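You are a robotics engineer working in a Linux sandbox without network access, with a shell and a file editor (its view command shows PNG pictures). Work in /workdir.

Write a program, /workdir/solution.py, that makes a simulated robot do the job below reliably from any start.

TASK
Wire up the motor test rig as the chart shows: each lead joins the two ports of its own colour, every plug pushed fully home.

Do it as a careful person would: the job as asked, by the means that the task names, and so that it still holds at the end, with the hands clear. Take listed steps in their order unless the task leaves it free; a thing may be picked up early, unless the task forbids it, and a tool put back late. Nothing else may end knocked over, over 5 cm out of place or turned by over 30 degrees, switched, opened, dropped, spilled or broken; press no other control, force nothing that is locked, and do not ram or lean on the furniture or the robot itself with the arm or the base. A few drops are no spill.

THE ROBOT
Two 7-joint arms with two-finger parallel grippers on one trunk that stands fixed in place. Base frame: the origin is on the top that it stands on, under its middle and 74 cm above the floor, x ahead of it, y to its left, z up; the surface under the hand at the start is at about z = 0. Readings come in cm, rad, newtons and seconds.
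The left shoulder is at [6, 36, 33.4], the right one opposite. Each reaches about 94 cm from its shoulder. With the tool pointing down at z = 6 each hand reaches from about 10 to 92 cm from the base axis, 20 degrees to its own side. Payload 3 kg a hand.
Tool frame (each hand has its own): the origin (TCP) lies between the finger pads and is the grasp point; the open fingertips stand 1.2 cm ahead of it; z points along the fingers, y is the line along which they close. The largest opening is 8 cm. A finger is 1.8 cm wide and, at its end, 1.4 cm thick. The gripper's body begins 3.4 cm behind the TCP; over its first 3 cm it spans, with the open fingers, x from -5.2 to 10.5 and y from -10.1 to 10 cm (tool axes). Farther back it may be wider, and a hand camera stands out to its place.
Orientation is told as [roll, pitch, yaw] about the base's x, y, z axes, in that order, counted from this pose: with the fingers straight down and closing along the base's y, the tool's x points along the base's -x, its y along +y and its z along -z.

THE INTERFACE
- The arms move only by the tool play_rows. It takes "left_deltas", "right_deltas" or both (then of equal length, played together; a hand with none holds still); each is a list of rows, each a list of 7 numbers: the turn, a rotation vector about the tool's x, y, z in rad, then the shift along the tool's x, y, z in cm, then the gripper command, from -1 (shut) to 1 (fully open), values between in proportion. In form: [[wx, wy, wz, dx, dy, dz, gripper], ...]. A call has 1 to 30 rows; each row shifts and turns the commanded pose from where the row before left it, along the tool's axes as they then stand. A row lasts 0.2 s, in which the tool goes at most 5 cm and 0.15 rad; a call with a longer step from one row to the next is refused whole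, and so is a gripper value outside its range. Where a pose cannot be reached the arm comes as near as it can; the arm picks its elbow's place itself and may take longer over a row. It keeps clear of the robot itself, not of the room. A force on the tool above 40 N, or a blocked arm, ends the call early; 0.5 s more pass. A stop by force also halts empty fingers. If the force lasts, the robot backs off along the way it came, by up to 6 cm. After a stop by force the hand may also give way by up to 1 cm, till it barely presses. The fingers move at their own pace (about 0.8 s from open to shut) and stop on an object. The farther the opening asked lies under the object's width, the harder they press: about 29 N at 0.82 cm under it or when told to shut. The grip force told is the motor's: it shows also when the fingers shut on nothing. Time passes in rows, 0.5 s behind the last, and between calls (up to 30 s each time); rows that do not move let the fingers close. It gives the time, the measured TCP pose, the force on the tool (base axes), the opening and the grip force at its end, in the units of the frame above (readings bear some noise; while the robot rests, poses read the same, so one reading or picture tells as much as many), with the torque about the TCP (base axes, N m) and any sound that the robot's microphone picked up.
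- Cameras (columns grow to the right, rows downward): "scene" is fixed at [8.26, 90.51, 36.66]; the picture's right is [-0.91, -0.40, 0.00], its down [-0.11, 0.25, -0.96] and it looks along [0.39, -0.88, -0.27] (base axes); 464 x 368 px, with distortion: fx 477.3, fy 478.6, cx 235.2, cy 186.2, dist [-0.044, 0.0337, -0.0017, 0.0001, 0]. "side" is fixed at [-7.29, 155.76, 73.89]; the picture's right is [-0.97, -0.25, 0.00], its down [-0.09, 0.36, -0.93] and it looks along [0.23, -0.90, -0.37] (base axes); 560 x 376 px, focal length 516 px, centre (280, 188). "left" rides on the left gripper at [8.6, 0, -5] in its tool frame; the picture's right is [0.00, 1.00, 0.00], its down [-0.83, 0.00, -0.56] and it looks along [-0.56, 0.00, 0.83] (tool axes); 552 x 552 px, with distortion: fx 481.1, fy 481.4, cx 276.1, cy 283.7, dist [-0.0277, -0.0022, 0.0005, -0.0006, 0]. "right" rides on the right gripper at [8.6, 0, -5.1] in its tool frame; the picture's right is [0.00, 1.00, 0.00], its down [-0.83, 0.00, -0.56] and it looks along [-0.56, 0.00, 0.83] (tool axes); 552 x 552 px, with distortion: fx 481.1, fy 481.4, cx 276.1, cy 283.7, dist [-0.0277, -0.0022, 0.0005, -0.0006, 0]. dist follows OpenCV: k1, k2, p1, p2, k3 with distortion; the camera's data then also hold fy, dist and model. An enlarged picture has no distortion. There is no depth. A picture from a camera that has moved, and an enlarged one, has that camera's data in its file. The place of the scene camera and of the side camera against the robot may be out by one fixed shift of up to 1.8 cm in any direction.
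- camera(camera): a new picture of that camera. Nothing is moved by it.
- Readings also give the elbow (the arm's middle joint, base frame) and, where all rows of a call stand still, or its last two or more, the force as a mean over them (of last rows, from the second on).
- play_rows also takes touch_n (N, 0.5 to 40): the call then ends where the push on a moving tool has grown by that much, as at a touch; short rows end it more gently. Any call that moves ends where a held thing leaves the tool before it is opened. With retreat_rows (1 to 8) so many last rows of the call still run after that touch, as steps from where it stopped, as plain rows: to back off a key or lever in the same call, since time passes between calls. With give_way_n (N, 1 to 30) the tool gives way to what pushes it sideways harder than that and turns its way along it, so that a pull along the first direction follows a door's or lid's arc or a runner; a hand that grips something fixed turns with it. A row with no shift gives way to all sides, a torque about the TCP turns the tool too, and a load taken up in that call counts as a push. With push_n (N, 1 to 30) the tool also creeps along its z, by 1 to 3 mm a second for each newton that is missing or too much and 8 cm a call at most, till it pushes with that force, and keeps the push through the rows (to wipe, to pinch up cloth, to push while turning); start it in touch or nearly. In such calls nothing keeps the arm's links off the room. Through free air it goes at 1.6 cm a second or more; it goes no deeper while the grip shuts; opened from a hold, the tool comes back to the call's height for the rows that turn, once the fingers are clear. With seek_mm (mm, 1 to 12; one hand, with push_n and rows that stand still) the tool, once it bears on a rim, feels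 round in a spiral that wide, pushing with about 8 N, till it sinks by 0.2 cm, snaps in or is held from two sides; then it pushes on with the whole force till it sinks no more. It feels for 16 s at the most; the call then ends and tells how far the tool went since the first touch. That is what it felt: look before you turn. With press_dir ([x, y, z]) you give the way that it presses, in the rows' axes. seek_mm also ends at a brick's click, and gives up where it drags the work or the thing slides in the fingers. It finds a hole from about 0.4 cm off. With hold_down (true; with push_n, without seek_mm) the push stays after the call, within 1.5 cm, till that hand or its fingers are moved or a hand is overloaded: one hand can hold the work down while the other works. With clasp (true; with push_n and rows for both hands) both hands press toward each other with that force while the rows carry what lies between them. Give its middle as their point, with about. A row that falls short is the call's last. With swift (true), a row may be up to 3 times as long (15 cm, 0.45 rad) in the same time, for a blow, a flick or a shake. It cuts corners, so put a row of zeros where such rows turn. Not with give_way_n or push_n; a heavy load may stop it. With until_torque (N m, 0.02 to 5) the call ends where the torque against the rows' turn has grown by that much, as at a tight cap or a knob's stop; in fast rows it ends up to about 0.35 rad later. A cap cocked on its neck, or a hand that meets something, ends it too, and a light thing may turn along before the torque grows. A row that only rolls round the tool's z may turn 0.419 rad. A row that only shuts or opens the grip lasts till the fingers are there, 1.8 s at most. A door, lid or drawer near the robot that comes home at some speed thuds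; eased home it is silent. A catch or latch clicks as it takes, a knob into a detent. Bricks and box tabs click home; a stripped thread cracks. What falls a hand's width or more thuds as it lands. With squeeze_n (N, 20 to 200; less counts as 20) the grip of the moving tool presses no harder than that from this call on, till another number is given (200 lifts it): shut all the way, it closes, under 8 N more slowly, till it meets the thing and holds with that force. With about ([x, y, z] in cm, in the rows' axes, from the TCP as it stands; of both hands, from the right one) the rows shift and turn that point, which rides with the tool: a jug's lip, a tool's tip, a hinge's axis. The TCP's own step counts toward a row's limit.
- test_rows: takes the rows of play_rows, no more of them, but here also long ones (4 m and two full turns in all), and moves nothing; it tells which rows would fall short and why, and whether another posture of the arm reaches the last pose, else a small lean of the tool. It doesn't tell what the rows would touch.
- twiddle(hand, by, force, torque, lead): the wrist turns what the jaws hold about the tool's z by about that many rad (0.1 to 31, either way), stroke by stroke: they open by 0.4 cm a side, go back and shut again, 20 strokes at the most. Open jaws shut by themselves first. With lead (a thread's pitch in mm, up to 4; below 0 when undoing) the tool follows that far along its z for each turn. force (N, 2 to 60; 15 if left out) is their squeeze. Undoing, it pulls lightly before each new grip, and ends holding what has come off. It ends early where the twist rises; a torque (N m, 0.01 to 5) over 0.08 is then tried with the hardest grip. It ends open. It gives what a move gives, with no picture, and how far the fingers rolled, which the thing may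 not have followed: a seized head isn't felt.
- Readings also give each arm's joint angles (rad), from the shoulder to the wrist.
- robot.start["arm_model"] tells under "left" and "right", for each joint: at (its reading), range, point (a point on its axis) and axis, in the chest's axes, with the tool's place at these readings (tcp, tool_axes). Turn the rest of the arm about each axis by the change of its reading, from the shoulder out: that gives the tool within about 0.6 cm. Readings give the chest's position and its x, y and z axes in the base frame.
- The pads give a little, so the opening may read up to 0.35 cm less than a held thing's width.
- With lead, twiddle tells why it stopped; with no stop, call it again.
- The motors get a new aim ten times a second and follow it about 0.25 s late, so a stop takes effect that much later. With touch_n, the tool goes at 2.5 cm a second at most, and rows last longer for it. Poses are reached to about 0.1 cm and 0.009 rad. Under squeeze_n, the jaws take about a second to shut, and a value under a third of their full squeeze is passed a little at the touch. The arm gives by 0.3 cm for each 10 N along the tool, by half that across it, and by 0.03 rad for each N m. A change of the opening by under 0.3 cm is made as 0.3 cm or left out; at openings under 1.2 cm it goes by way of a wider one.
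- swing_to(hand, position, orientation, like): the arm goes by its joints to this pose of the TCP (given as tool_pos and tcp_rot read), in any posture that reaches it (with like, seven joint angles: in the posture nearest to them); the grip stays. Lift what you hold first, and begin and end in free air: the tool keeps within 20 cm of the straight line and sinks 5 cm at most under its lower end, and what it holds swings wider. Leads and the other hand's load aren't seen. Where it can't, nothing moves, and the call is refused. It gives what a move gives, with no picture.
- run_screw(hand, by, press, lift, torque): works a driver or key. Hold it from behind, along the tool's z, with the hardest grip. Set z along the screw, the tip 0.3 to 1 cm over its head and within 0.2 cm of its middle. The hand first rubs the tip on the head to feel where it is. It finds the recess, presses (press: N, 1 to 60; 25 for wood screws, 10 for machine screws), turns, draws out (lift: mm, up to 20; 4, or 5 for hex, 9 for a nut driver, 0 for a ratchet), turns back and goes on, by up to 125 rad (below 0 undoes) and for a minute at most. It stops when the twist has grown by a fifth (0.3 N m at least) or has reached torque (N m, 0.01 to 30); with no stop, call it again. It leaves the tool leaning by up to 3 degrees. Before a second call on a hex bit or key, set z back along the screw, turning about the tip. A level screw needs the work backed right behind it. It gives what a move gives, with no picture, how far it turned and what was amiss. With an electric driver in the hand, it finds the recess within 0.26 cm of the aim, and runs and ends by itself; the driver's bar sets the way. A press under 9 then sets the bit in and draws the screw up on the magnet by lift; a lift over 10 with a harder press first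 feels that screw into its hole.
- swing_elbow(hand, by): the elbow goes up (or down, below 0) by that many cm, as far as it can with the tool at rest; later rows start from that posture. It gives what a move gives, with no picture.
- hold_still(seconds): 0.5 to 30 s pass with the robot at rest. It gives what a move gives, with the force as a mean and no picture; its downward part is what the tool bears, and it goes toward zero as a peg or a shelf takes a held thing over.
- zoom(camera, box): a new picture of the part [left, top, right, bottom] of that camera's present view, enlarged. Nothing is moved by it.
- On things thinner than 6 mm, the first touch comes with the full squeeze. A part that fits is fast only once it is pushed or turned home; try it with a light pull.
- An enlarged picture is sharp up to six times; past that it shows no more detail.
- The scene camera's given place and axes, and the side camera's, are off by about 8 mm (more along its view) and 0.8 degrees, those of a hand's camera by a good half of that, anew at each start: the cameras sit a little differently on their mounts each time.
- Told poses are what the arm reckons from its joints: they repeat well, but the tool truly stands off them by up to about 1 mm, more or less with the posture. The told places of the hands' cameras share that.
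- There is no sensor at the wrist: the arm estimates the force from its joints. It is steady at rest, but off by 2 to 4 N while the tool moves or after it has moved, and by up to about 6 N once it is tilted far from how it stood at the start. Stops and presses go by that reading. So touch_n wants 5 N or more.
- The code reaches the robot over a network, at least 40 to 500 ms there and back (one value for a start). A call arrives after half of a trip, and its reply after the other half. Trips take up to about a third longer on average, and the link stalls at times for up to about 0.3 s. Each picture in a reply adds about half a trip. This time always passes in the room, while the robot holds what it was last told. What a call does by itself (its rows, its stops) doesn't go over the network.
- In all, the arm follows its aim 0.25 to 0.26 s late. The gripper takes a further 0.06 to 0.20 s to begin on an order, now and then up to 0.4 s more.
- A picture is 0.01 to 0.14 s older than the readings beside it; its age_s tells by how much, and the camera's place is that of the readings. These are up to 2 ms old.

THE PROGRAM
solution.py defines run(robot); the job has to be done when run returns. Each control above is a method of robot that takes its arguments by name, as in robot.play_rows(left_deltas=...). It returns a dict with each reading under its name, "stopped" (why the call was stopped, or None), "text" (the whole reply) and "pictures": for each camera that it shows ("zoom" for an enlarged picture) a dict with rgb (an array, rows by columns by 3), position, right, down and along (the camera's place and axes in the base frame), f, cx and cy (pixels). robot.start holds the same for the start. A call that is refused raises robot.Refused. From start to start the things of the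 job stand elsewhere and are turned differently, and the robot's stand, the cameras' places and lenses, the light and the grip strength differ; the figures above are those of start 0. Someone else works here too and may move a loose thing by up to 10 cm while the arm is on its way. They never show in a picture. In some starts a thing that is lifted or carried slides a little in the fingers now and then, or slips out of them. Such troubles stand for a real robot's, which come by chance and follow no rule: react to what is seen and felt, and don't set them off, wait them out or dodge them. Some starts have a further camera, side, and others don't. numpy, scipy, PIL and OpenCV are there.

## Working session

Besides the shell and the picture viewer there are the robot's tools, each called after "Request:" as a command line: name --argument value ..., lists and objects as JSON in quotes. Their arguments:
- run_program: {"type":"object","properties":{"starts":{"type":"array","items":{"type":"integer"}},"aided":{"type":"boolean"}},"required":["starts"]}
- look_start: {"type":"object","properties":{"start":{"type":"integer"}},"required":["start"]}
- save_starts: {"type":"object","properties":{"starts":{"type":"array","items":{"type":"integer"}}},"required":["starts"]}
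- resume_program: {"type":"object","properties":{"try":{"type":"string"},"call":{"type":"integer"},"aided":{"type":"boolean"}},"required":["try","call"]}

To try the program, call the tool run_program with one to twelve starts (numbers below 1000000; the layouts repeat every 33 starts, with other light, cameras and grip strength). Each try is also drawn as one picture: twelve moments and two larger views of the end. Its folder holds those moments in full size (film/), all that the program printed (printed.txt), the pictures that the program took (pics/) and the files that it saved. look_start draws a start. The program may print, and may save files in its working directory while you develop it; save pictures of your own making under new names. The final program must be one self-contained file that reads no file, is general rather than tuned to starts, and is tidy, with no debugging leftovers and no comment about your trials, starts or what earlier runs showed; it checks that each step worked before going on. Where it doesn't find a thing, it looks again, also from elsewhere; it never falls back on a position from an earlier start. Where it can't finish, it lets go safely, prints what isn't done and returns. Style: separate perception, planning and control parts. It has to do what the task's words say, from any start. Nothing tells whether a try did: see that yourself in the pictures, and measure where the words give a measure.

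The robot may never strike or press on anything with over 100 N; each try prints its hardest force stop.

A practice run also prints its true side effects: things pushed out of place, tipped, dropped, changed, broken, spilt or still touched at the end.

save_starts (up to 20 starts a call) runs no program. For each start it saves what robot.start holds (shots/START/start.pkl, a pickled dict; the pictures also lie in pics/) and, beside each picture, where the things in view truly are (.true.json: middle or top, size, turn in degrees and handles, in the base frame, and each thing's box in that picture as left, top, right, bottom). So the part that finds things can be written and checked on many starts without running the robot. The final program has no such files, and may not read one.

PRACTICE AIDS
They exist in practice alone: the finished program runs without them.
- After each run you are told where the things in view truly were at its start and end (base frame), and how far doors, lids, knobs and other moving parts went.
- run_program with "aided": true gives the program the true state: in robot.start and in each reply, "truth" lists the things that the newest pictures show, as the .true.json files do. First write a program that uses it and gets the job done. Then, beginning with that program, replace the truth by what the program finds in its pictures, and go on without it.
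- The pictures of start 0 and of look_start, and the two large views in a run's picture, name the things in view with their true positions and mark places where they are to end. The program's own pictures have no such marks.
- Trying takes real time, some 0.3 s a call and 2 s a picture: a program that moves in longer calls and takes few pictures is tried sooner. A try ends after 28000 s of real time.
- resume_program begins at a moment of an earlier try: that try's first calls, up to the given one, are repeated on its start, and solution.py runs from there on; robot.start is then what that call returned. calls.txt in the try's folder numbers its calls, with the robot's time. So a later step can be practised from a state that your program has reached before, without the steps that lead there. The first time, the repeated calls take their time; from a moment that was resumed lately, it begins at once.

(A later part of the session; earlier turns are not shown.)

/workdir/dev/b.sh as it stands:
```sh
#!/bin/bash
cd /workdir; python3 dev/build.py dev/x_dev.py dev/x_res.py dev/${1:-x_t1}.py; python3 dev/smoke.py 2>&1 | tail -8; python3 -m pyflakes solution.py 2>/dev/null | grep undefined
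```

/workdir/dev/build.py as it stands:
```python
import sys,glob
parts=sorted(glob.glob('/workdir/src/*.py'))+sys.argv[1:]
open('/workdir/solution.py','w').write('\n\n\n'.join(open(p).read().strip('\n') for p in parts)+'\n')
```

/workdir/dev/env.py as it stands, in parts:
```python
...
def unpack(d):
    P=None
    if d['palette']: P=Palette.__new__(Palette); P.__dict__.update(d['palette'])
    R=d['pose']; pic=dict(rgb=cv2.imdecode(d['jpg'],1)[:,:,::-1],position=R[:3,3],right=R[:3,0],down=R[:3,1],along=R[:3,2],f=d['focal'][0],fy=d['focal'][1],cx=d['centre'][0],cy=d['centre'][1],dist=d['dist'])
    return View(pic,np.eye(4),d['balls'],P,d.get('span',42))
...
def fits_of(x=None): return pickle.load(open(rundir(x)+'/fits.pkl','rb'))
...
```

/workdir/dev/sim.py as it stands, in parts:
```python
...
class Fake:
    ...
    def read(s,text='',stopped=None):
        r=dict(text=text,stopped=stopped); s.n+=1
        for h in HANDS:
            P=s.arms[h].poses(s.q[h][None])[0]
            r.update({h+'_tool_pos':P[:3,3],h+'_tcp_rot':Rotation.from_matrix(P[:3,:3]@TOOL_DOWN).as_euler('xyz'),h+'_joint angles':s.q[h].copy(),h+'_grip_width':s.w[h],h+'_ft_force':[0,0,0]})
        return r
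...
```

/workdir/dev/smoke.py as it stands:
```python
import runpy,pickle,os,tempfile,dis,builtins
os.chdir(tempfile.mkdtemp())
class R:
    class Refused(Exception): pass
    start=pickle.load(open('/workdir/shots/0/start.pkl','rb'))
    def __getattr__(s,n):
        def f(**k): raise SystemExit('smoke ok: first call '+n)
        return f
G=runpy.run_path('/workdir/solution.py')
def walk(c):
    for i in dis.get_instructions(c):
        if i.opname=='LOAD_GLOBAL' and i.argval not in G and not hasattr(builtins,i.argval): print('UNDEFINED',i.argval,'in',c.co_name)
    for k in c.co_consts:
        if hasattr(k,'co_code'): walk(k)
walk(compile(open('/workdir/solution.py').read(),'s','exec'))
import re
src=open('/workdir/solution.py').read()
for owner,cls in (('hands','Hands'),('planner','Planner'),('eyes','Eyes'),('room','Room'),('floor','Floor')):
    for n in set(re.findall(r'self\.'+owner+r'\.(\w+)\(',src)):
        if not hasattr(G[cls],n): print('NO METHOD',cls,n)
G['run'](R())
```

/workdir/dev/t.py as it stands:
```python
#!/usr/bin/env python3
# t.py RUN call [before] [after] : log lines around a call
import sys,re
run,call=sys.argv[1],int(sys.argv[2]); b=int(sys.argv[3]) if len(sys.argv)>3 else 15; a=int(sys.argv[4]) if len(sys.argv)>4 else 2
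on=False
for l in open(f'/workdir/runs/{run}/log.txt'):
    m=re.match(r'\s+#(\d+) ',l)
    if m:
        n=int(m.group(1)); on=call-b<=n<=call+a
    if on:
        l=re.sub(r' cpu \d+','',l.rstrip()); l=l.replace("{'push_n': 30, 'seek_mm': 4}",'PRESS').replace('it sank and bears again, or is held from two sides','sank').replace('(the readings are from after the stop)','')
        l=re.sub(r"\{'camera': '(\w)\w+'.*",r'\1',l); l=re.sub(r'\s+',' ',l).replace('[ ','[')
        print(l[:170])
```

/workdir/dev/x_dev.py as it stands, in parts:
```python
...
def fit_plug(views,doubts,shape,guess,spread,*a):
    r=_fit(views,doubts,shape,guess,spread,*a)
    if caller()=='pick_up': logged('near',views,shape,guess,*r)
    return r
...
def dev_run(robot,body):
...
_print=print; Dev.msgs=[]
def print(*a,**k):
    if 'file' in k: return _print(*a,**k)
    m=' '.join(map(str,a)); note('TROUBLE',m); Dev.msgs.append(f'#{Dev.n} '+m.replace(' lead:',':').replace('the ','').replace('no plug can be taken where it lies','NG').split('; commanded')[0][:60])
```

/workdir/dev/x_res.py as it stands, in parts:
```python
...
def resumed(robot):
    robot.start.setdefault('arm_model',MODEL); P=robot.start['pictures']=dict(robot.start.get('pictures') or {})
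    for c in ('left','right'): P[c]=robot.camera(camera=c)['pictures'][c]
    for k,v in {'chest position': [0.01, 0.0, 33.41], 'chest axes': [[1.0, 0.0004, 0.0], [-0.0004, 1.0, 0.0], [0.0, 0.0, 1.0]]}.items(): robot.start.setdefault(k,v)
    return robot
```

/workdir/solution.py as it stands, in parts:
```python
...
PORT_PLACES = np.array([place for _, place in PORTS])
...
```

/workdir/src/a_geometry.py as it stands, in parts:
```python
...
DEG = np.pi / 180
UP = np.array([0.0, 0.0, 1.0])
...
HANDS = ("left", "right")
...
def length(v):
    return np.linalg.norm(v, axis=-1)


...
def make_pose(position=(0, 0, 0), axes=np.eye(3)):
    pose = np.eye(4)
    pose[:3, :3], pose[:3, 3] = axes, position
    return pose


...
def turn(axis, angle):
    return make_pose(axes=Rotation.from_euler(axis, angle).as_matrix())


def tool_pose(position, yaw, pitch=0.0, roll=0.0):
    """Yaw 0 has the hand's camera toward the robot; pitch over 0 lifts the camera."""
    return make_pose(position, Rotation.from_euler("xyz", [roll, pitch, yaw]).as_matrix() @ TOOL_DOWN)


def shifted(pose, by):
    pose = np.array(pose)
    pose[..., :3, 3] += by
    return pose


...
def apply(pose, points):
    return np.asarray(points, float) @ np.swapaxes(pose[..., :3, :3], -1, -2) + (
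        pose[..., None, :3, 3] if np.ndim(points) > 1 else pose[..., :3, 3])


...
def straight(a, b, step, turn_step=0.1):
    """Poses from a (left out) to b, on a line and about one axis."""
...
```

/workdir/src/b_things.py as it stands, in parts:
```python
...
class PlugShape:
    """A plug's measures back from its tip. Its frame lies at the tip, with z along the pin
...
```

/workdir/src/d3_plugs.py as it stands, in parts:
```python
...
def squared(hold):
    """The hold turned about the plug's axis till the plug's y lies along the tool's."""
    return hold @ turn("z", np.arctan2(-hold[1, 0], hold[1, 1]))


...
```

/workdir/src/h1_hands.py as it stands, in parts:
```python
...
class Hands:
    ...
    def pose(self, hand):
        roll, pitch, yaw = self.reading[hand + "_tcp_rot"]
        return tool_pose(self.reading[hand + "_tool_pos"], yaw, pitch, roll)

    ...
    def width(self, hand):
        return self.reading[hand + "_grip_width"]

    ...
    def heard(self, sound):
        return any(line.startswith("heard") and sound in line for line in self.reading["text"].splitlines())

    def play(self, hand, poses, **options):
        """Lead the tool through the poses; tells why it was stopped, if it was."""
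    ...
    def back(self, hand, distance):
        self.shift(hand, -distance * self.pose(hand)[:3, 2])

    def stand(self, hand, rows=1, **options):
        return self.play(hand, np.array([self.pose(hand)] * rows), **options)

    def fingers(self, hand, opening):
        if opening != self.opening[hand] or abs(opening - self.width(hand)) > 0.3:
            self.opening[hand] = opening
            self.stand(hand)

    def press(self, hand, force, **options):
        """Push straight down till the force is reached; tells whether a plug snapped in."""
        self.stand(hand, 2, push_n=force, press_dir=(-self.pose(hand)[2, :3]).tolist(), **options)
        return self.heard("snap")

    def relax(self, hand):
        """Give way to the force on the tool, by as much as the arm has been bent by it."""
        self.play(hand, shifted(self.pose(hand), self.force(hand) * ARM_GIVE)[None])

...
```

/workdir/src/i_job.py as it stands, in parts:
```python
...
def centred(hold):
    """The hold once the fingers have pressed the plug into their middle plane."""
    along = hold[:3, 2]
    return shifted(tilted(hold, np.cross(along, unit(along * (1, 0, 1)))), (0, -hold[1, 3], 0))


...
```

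```bash
cd /workdir && cat > dev/t43.py <<'E'
exec(open('/workdir/dev/env.py').read())
from multiprocessing import Pool
def job(r):
  F=fits_of(r[5:]); R=[]
  for i,f in enumerate(F):
    if f['kind']!='hold' or f['colour']=='white' or F[i-1]['kind']!='hold': continue
    d=f['views'][0]; sh=PlugShape(f['colour']); best=None
    for h in HANDS:
        T=d['tools'][h][0]; W=T@f['pose']; c=apply(W,(0,0,-sh.end/2))
        for t in d['truth'] or []:
            if t['name']==sh.colour+' plug' and length(c-t['centre'])<1.2: best=T,W,c,t
    if not best: continue
    T,W,c,t=best; v=unpack(d); g=squared(f['guess']); row=[F[i-2]['kind']=='over',t['tilt']]
    def ev(p,fit):
        W=T@centred(p); return [np.degrees(np.arccos(-W[2,2])),fit,*((t['centre']-apply(T@p,(0,0,-sh.end/2)))@T[:3,:3])]
    row+=ev(f['pose'],f['fits'])
    for sp in ((.03,.1,.1,.01,.004),(.05,.1,.15,.01,.01)):
        p,(fit,)=fit_plug([v],[.03],sh,g,sp); row+=ev(p,fit)
    R.append(row)
  return R
R=np.array(sum(Pool(4).map(job,sorted(glob.glob('runs/061*'))),[])); pickle.dump(R,open('dev/t43.pkl','wb'))
for first in (1,0):
  A=R[R[:,0]==first]; print('first',first,len(A))
  for k in (7,12):
    for m in (-9,0,.03,.06,.1,.15,9):
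        use=A[:,3]>A[:,k+1]+m; e=np.abs(np.where(use,A[:,2],A[:,k])-A[:,1]); print(' k',k,'margin',m,'wide used',use.sum(),'err>2',(e>2).sum(),'>3',(e>3).sum(),'mean',e.mean().round(2))
E
python3 dev/t43.py; python3 dev/t.py 061_start14 283 4 2 | cut -c1-150; python3 dev/t.py 061_start14 629 1 3| cut -c1-150;  python3 dev/t.py 061_start15 359 1 3| cut -c1-150; python3 dev/t.py 061_start1 887 1 3| cut -c1-150;  python3 dev/t.py 061_start7 604 1 3| cut -c1-150
```

```text
first 1 92
 k 7 margin -9 wide used 92 err>2 17 >3 7 mean 1.24
 k 7 margin 0 wide used 37 err>2 10 >3 4 mean 1.1
 k 7 margin 0.03 wide used 9 err>2 10 >3 6 mean 1.19
 k 7 margin 0.06 wide used 2 err>2 10 >3 8 mean 1.27
 k 7 margin 0.1 wide used 1 err>2 10 >3 8 mean 1.25
 k 7 margin 0.15 wide used 1 err>2 10 >3 8 mean 1.25
 k 7 margin 9 wide used 0 err>2 10 >3 8 mean 1.47
 k 12 margin -9 wide used 92 err>2 17 >3 7 mean 1.24
 k 12 margin 0 wide used 34 err>2 10 >3 5 mean 1.15
 k 12 margin 0.03 wide used 9 err>2 10 >3 6 mean 1.2
 k 12 margin 0.06 wide used 3 err>2 10 >3 7 mean 1.19
 k 12 margin 0.1 wide used 1 err>2 10 >3 8 mean 1.24
 k 12 margin 0.15 wide used 0 err>2 10 >3 8 mean 1.46
 k 12 margin 9 wide used 0 err>2 10 >3 8 mean 1.46
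first 0 37
 k 7 margin -9 wide used 37 err>2 20 >3 16 mean 12.95
 k 7 margin 0 wide used 10 err>2 21 >3 17 mean 14.0
 k 7 margin 0.03 wide used 4 err>2 21 >3 17 mean 14.44
 k 7 margin 0.06 wide used 4 err>2 21 >3 17 mean 14.44
 k 7 margin 0.1 wide used 2 err>2 21 >3 17 mean 14.62
 k 7 margin 0.15 wide used 1 err>2 21 >3 17 mean 14.64
 k 7 margin 9 wide used 0 err>2 21 >3 17 mean 14.87
 k 12 margin -9 wide used 37 err>2 20 >3 16 mean 12.95
 k 12 margin 0 wide used 9 err>2 21 >3 17 mean 13.98
 k 12 margin 0.03 wide used 4 err>2 21 >3 17 mean 14.43
 k 12 margin 0.06 wide used 3 err>2 21 >3 17 mean 14.59
 k 12 margin 0.1 wide used 3 err>2 21 >3 17 mean 14.59
 k 12 margin 0.15 wide used 1 err>2 21 >3 17 mean 14.63
 k 12 margin 9 wide used 0 err>2 21 >3 17 mean 14.86
 #279 zoom r
 disc [-0.06 0.09 0. ]
 #280 t410 play r [34.93 -5.6 6.7 ] [0 -5 120] w 1.04 F [-0. -0. 1.]
 #281 t412 play r [34.96 -5.69 5.91] [0 -5 120] w 1.06 F [0. 1. 1.] {'push_n': 24, 'seek_mm': 4} the force on the tool passed its limit at 40 N 
> twist_home right
 #282 t413 play r [34.93 -5.64 5.91] [0 -4 129] w 1.06 F [0. 3. -1.] {'push_n': 25} the force on the tool passed its limit at 40 N 
 #283 t414 play r [34.91 -5.6 5.89] [0 -4 138] w 1.06 F [2. 1. 1.] {'push_n': 25} the force on the tool passed its limit at 40 N 
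 #284 t415 play r [34.91 -5.6 5.89] [0 -4 138] w 1.06 F [2. 0. 0.]
 #285 t417 play r [35.02 -5.62 8.79] [0 -4 120] w 1.06 F [3. 0. -1.]
> measure_hold right
 #628 t959 play r [29.29 15.63 7.19] [0 0 45] w 1.09 F [2. 1. 1.]
 #629 t962 play r [29.33 15.62 6.19] [0 0 45] w 1.09 F [-1. -0. 4.] {'push_n': 24, 'seek_mm': 4} sank
> twist_home right
 #630 t966 play r [29.5 15.78 5.89] [0 -1 45] w 1.04 F [-0. -8. 26.] {'push_n': 25}
 #631 t970 play r [29.47 15.8 5.78] [0 0 45] w 1.04 F [-0. -8. 24.] {'push_n': 25}
 #632 t970 play r [29.44 15.75 5.79] [0 -1 45] w 1.06 F [4. 2. 6.]
 #358 t523 play r [34.96 -5.6 6.85] [0 0 105] w 1.09 F [0. 1. 3.]
 #359 t527 play r [35. -5.69 5.75] [0 -1 105] w 1.09 F [-1. 0. 4.] {'push_n': 24, 'seek_mm': 4} sank
> twist_home right
 #360 t530 play r [35.04 -5.58 5.44] [0 -1 104] w 1.06 F [-3. -4. 24.] {'push_n': 25}
 #361 t534 play r [35.05 -5.57 4.83] [0 -1 105] w 1.06 F [-3. -4. 22.] {'push_n': 25} heard: snap
 #362 t534 play r [35.02 -5.58 4.84] [0 -1 105] w 1.06 F [1. 2. 2.]
 #886 t1346 play r [29.08 13.13 7.1 ] [0 -2 120] w 1.1 F [1. 3. 1.]
 #887 t1350 play r [29.17 13.23 6.02] [1 -2 120] w 1.08 F [1. -1. 2.] {'push_n': 24, 'seek_mm': 4} sank
> twist_home right
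 #888 t1353 play r [29.16 13.39 5.73] [0 -3 120] w 1.06 F [-4. -4. 24.] {'push_n': 25}
 #889 t1356 play r [29.14 13.36 5.66] [1 -2 120] w 1.06 F [-2. -8. 25.] {'push_n': 25}
 #890 t1356 play r [29.12 13.31 5.68] [0 -2 120] w 1.04 F [2. 3. 5.]
 #603 t1050 play r [37.92 -5.73 7.39] [0 -1 165] w 1.04 F [-1. 0. 1.]
 #604 t1054 play r [37.87 -5.67 6.12] [0 -2 165] w 1.04 F [-3. -0. 3.] {'push_n': 24, 'seek_mm': 4} sank
> twist_home right
 #605 t1057 play r [37.92 -5.6 5.76] [0 -1 165] w 1.0 F [-6. -6. 27.] {'push_n': 25}
 #606 t1061 play r [37.88 -5.57 5.33] [0 -1 165] w 1.0 F [-7. -1. 24.] {'push_n': 25} heard: snap
 #607 t1062 play r [37.86 -5.59 5.35] [0 -1 165] w 1.0 F [-0. 3. 3.]
```

```bash
cd /workdir && cat > dev/x_e12.py <<'E'
PORT=11
def run(robot):
    def body(J):
        H=J.hands; h=min(HANDS,key=lambda h:H.pose(h)[2,3]); T=H.pose(h); sh=PlugShape('black')
        for k in HANDS: H.opening[k]=round(H.width(k),1)
        H.opening[h]=0; yaw=H.reading[h+'_tcp_rot'][2]; z=PORT_PLACES[PORT][2]-1.38
        def go(G,step=.6): H.play(h,straight(H.pose(h),G,step))
        def shoulder(xy,forces):
            H.relax(h); H.fingers(h,1.7); H.back(h,2); go(tool_pose((*xy,z+5.3+1.1),yaw)); H.fingers(h,.7); s=False
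            for f in forces:
                s=H.press(h,f) or s
                if s: break
            return s
        H.press(h,10,seek_mm=4); H.relax(h); xy=H.pose(h)[:2,3].copy(); _print('first',shoulder(xy,(12,20,28)),H.pose(h)[:3,3])
        xy=T[:2,3]+(0.02,0); home=tool_pose((*xy,z+3.75),yaw); tip=np.array([0,0,3.75])
        def regrip():
            H.relax(h); H.fingers(h,1.7); go(home); H.fingers(h,0); go(shifted(home,1.8*UP),.3)
        def plain(f,n=2,**k):
            H.stand(h,n,push_n=f,**k); return H.heard('snap')
        def v0(): return H.press(h,24,seek_mm=4)
        def v1(): return H.press(h,10,seek_mm=4) or plain(24,8,give_way_n=2)
        def v2(): return H.press(h,10,seek_mm=4) or shoulder(xy,(12,20,28))
        def v3(): return H.press(h,10,seek_mm=4) or (H.relax(h) or H.press(h,24))
        for name,v in (('v0',v0),('v1',v1),('v2',v2),('v3',v3)):
            out=[]
            for rx,ry,dx,dy in ((0,0,0,0),(0,3,.1,0),(0,-3,0,.12),(2,0,-.12,0),(-2,0,0,-.12),(0,4.5,.1,.1),(0,-4.5,-.1,.1)):
                regrip(); go(shifted(home,(dx,dy,1.8))@make_pose(tip)@turn('x',rx*DEG)@turn('y',ry*DEG)@make_pose(-tip))
                try: s=v()
                except robot.Refused as e: _print(str(e)[:150]); s=False
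                out.append('ok' if s else f'{H.pose(h)[2,3]-home[2,3]:.2f}')
                if not s: out[-1]+='+'*shoulder(xy,(12,20,28))
            _print(name,*out)
    dev_run(resumed(robot),body)
E
dev/b.sh x_e12
```

```text
smoke ok: first call camera
```

Request:
resume_program --try "061_start14" --call 628

```text
start 14: the program ran to its end; ended at 1531 s after 378 calls; force stops 6, the hardest at 40 N; side effects: black lead b is still touched; white lead is still touched; picture: runs/072_start14/film.png
truly, at the start (base frame, cm): red lead middle [38.4, 34.8, 0.4]; red plug middle [40.5, 27.0, 0.6], turned -47.0 degrees; red plug middle [44.5, 29.8, 0.6], turned 45.0 degrees; black lead middle [36.9, 35.4, 0.5]; black plug middle [32.2, 28.8, 0.6], turned 153.0 degrees; black plug middle [36.1, 27.5, 0.6], turned 137.0 degrees; blue lead middle [41.6, -24.0, 0.3]; blue plug middle [38.9, -16.5, 0.6], turned -174.0 degrees; blue plug middle [43.3, -16.2, 0.6], turned -175.0 degrees; yellow lead middle [33.5, -27.0, 0.3]; yellow plug middle [30.0, -19.8, 0.6], turned -168.0 degrees; yellow plug middle [34.4, -19.0, 0.6], turned -168.0 degrees; orange lead middle [15.7, -18.0, 0.3]; orange plug middle [17.3, -10.2, 0.6], turned 154.0 degrees; orange plug middle [21.3, -12.3, 0.6], turned 154.0 degrees; white lead middle [15.2, 21.6, 0.3]
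truly, at the end (base frame, cm): red lead middle [40.3, 28.0, 0.3]; red plug middle [41.9, 20.4, 0.6], turned -149.0 degrees; red plug middle [46.5, 22.5, 0.6], turned -142.0 degrees; black lead middle [34.9, 16.8, 4.8]; black plug middle [33.6, 25.6, 0.7], turned -147.0 degrees; black plug middle [29.2, 15.5, 4.0], turned 0.0 degrees; blue lead middle [43.8, -1.7, 9.0]; blue plug middle [40.5, -5.6, 3.7], turned -59.0 degrees; blue plug middle [40.5, 0.3, 3.7], turned -179.0 degrees; yellow lead middle [36.7, -1.7, 6.5]; yellow plug middle [37.7, -5.6, 3.7], turned 0.0 degrees; yellow plug middle [37.7, 0.3, 3.7], turned 87.0 degrees; orange lead middle [37.8, -4.1, 5.1]; orange plug middle [34.9, 0.3, 3.7], turned 133.0 degrees; orange plug middle [34.9, -5.6, 3.7], turned 121.0 degrees; white lead middle [30.4, 6.8, 7.4]
first False [29.47 15.79  7.7 ]
v0 ok 0.58 -0.48 ok ok 0.44+ ok
v1 ok ok ok ok ok 0.33 -0.47
v2 2.04 2.09 2.06 2.04+ ok 0.84 ok
v3 ok 0.46 ok ok ok 0.40+ ok
```

```bash
cd /workdir && grep -E "push_n" runs/072_start14/log.txt | sed 's/t[0-9]* play r//; s/it sank.*sides/sank/; s/the force on the tool passed.*stop)/LIMIT/; s/heard://; s/[{}'"'"']//g; s/push_n: //; s/  */ /g' | awk 'NR<=4 || NR>8' | head -75 | cut -c1-110
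```

```text
 #1 [29.3 15.61 6.19] [ 0 1 45] w 1.09 F [1. 1. 2.] 10, seek_mm: 4 sank 
 #8 [29.35 15.6 7.72] [ 0 0 45] w 0.7 F [0. 1. 8.] 12 
 #9 [29.4 15.7 7.7] [ 0 -1 45] w 0.68 F [-0. -1. 19.] 20 
 #10 [29.47 15.79 7.7 ] [ 0 -1 45] w 0.68 F [-1. -4. 26.] 28 
 #32 [29.52 16.05 7.48] [ 0 -1 45] w 0.77 F [ 0. -2. 21.] 28 
 #39 [29.18 15.45 4.85] [-1 -2 45] w 1.06 F [1. 1. 3.] 24, seek_mm: 4 sank 
 #45 [29.3 15.59 7.31] [ 0 0 45] w 1.18 F [ 1. -1. 2.] 12 
 #46 [29.4 15.77 7.33] [ 0 -1 45] w 0.84 F [ 0. -6. 18.] 20 
 #47 [29.4 15.82 7.31] [ 0 -1 45] w 0.84 F [-2. -8. 27.] 28 
 #54 [29.16 15.49 4.36] [-2 0 45] w 1.06 F [2. 1. 2.] 24, seek_mm: 4 sank snap
 #61 [29.41 15.55 5.24] [ 2 0 45] w 1.06 F [-1. 1. 2.] 24, seek_mm: 4 sank snap
 #68 [29.45 15.79 5.77] [-1 4 45] w 1.04 F [-0. -2. 5.] 24, seek_mm: 4 sank 
 #74 [29.38 15.77 7.5 ] [ 0 0 45] w 0.7 F [ 2. -0. 10.] 12 
 #75 [29.44 15.79 7.02] [ 0 0 45] w 0.7 F [ 1. 0. 12.] 20 snap
 #82 [29.24 15.52 5.11] [-1 -4 45] w 1.04 F [-1. 1. 1.] 24, seek_mm: 4 sank snap
 #89 [29.3 15.59 5.86] [ 0 0 45] w 1.04 F [ 3. -1. 1.] 10, seek_mm: 4 sank 
 #90 [29.37 15.64 5.31] [ 0 -1 45] w 1.06 F [ 2. -1. 23.] 24, give_way_n: 2 snap
 #97 [29.18 15.47 5.47] [ 0 2 45] w 1.06 F [1. 0. 1.] 10, seek_mm: 4 sank 
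 #98 [29.17 15.47 4.91] [ 0 2 45] w 1.06 F [ 1. -2. 24.] 24, give_way_n: 2 snap
 #105 [28.93 15.25 5.51] [-1 -3 45] w 1.06 F [3. 1. 2.] 10, seek_mm: 4 sank 
 #106 [28.97 15.3 4.86] [-1 -3 45] w 1.06 F [ 3. 4. 13.] 24, give_way_n: 2 snap
 #113 [29.12 15.52 5.61] [-2 0 45] w 1.04 F [-1. -0. 3.] 10, seek_mm: 4 sank 
 #114 [29.19 15.57 5.04] [-2 -1 45] w 1.04 F [-1. -1. 23.] 24, give_way_n: 2 snap
 #121 [29.2 15.32 5.57] [ 2 0 45] w 1.04 F [2. 0. 2.] 10, seek_mm: 4 sank 
 #122 [29.2 15.39 5.04] [ 1 -1 45] w 1.06 F [ 0. -4. 25.] 24, give_way_n: 2 snap
 #129 [29.35 15.56 5.78] [ 0 4 45] w 1.04 F [-0. 0. 2.] 10, seek_mm: 4 sank 
 #130 [29.33 15.59 5.66] [ 0 4 45] w 1.04 F [ 1. 0. 24.] 24, give_way_n: 2 
 #136 [29.34 15.7 7.47] [ 0 0 45] w 0.74 F [ 3. -1. 9.] 12 
 #137 [29.39 15.82 7.4 ] [ 0 0 45] w 0.74 F [ 2. -4. 20.] 20 
 #138 [29.41 15.85 7.39] [ 0 0 45] w 0.74 F [ 0. -6. 27.] 28 
 #145 [29.06 15.34 4.94] [ 0 -4 45] w 1.06 F [1. 1. 1.] 10, seek_mm: 4 sank 
 #146 [29.07 15.34 4.86] [ 0 -5 45] w 1.06 F [ 0. -2. 23.] 24, give_way_n: 2 
 #152 [29.37 15.61 7.39] [ 0 0 45] w 1.09 F [-2. -1. 3.] 12 
 #153 [29.45 15.83 7.33] [ 0 0 45] w 0.86 F [-0. -2. 15.] 20 
 #154 [29.47 15.87 7.25] [ 0 0 45] w 0.86 F [-2. -5. 26.] 28 
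 #161 [29.2 15.45 4.86] [ 0 0 45] w 1.06 F [1. 1. 1.] 10, seek_mm: 4 sank 
 #167 [29.42 15.81 7.44] [ 0 0 45] w 0.74 F [0. 0. 8.] 12 
 #168 [29.46 15.85 7.38] [ 0 0 45] w 0.74 F [ 0. -2. 18.] 20 
 #169 [29.49 15.91 7.37] [ 0 -1 45] w 0.74 F [-1. -5. 28.] 28 
 #175 [29.33 15.59 6.88] [ 0 0 45] w 1.12 F [ 1. -1. 0.] 12 
 #176 [29.42 15.79 6.63] [ 0 0 45] w 1.03 F [-1. -5. 14.] 20 
 #177 [29.48 15.79 6.11] [ 0 0 45] w 1.06 F [ 2. -5. 16.] 28 
 #184 [29.26 15.6 5.12] [-1 3 45] w 1.06 F [2. 0. 1.] 10, seek_mm: 4 sank 
 #190 [29.4 15.74 7.53] [ 0 0 45] w 0.77 F [ 2. -2. 12.] 12 
 #191 [29.39 15.79 7.44] [ 0 0 45] w 0.77 F [ 1. -2. 19.] 20 
 #192 [29.4 15.84 7.42] [ 0 0 45] w 0.77 F [ 0. -4. 27.] 28 
 #198 [29.44 15.8 7.46] [ 0 0 45] w 0.72 F [-0. -2. 10.] 12 
 #199 [29.53 15.9 7.55] [ 0 0 45] w 0.78 F [1. 0. 1.] 20 the held thing left the tool 
 #200 [29.55 15.92 7.48] [ 0 -1 45] w 1.2 F [ 0. -1. -0.] 28 the held thing left the tool 
 #207 [29.19 15.49 5.24] [-1 -3 45] w 1.06 F [ 2. -0. 1.] 10, seek_mm: 4 sank 
 #213 [29.37 15.78 7.43] [ 0 0 45] w 0.76 F [ 0. -0. 11.] 12 
 #214 [29.43 15.85 7.41] [ 0 -1 45] w 0.76 F [-1. -2. 20.] 20 
 #215 [29.47 15.9 7.39] [ 0 -1 45] w 0.76 F [-2. -4. 26.] 28 
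 #221 [29.4 15.75 7.46] [ 0 0 45] w 0.72 F [-1. 2. 10.] 12 
 #222 [29.43 15.78 7.47] [ 0 0 45] w 0.71 F [-0. 2. 2.] 20 the held thing left the tool 
 #223 [29.5 15.91 7.46] [ 0 -1 45] w 0.7 F [-2. -6. 24.] 28 
 #230 [29.12 15.53 4.94] [-2 0 44] w 1.06 F [2. 1. 0.] 10, seek_mm: 4 sank 
 #236 [29.36 15.78 7.53] [ 0 0 45] w 0.74 F [ 2. 1. 10.] 12 
 #237 [29.36 15.81 7.4 ] [ 0 0 45] w 0.74 F [ 2. -2. 20.] 20 
 #238 [29.41 15.85 7.37] [ 0 0 45] w 0.74 F [ 0. -5. 27.] 28 
 #244 [29.34 15.72 7.62] [ 0 0 45] w 0.74 F [0. 0. 7.] 12 
 #245 [29.39 15.77 7.35] [ 0 -1 45] w 0.78 F [ 1. -1. 16.] 20 
 #246 [29.41 15.75 6.89] [ 0 -1 45] w 0.82 F [-0. -2. 20.] 28 snap
 #253 [29.18 15.37 5.49] [ 2 0 45] w 1.06 F [1. 1. 0.] 10, seek_mm: 4 sank 
 #259 [29.32 15.62 7.48] [ 0 0 45] w 0.73 F [-0. 0. 10.] 12 
 #260 [29.35 15.65 6.98] [ 0 0 45] w 0.73 F [-0. 1. 11.] 20 snap
 #267 [29.48 15.63 5.83] [ 0 5 45] w 1.06 F [-2. 1. 3.] 10, seek_mm: 4 sank 
 #273 [29.3 15.57 7.1 ] [ 0 0 45] w 1.12 F [ 0. 1. -0.] 12 
 #274 [29.36 15.74 6.86] [ 0 -1 45] w 1.04 F [ 0. -1. 13.] 20 
 #275 [29.46 15.8 6.17] [ 0 0 45] w 1.06 F [ 2. -3. 17.] 28 
 #281 [29.3 15.62 7.13] [ 0 0 45] w 1.02 F [ 2. -2. 3.] 12 
 #282 [29.37 15.78 6.99] [ 0 -1 45] w 1.02 F [ 0. -2. 15.] 20 
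 #283 [29.43 15.81 6.42] [ 0 -1 45] w 1.08 F [ 2. -2. 17.] 28 
 #290 [29.04 15.32 5.13] [ 0 -4 45] w 1.06 F [0. 1. 3.] 10, seek_mm: 4 sank 
 #296 [29.4 15.72 7.49] [ 0 0 45] w 0.73 F [3. 1. 8.] 12 
```

```bash
cd /workdir && ls src dev | head -100 && wc -l src/*.py && cp -r src dev/bak/src_072
```

```text
dev:
a.png
aft.py
b.png
b.sh
ba0.pkl
ba0.py
bak
base.py
bias.py
bl.py
build.py
c0.txt
c1.txt
cache
cache.py
cal.pkl
calres.pkl
cam.py
col.pkl
cv.py
e10v.py
env.py
f.py
fin.py
g.py
ins.py
kin.py
kin0.py
l.sh
last.sh
lay.py
lays.py
lib1.py
lib2.py
lv.py
m.py
m0.png
m1.png
m2.png
maps.py
mont.py
n.py
ng.py
p.py
pr.py
pv.py
pv2.py
pv3.py
pv4.py
pz.py
q.py
rigv.py
rigv2.py
routes0.pkl
routes1.pkl
sim.py
sims.sh
sims.txt
smoke.py
st.py
st2.py
t.py
t1.py
t10.py
t11.py
t12.py
t13.py
t14.py
t15.py
t16.py
t17.py
t18.py
t19.py
t2.py
t20.py
t21.py
t22.py
t23.py
t24.py
t25.py
t26.py
t27.py
t28.py
t29.py
t3.py
t30.py
t31.py
t32.py
t33.py
t34.py
t35.py
t36.py
t37.py
t4.py
t40.py
t41.py
t42.py
t43.pkl
t43.py
   115 src/a_geometry.py
    61 src/b_things.py
    77 src/c_vision.py
   113 src/d1_rig.py
   127 src/d2_colours.py
   264 src/d3_plugs.py
   128 src/e_arm.py
   196 src/f_room.py
   527 src/g_plans.py
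   111 src/h1_hands.py
    36 src/h2_eyes.py
   569 src/i_job.py
  2324 total
```

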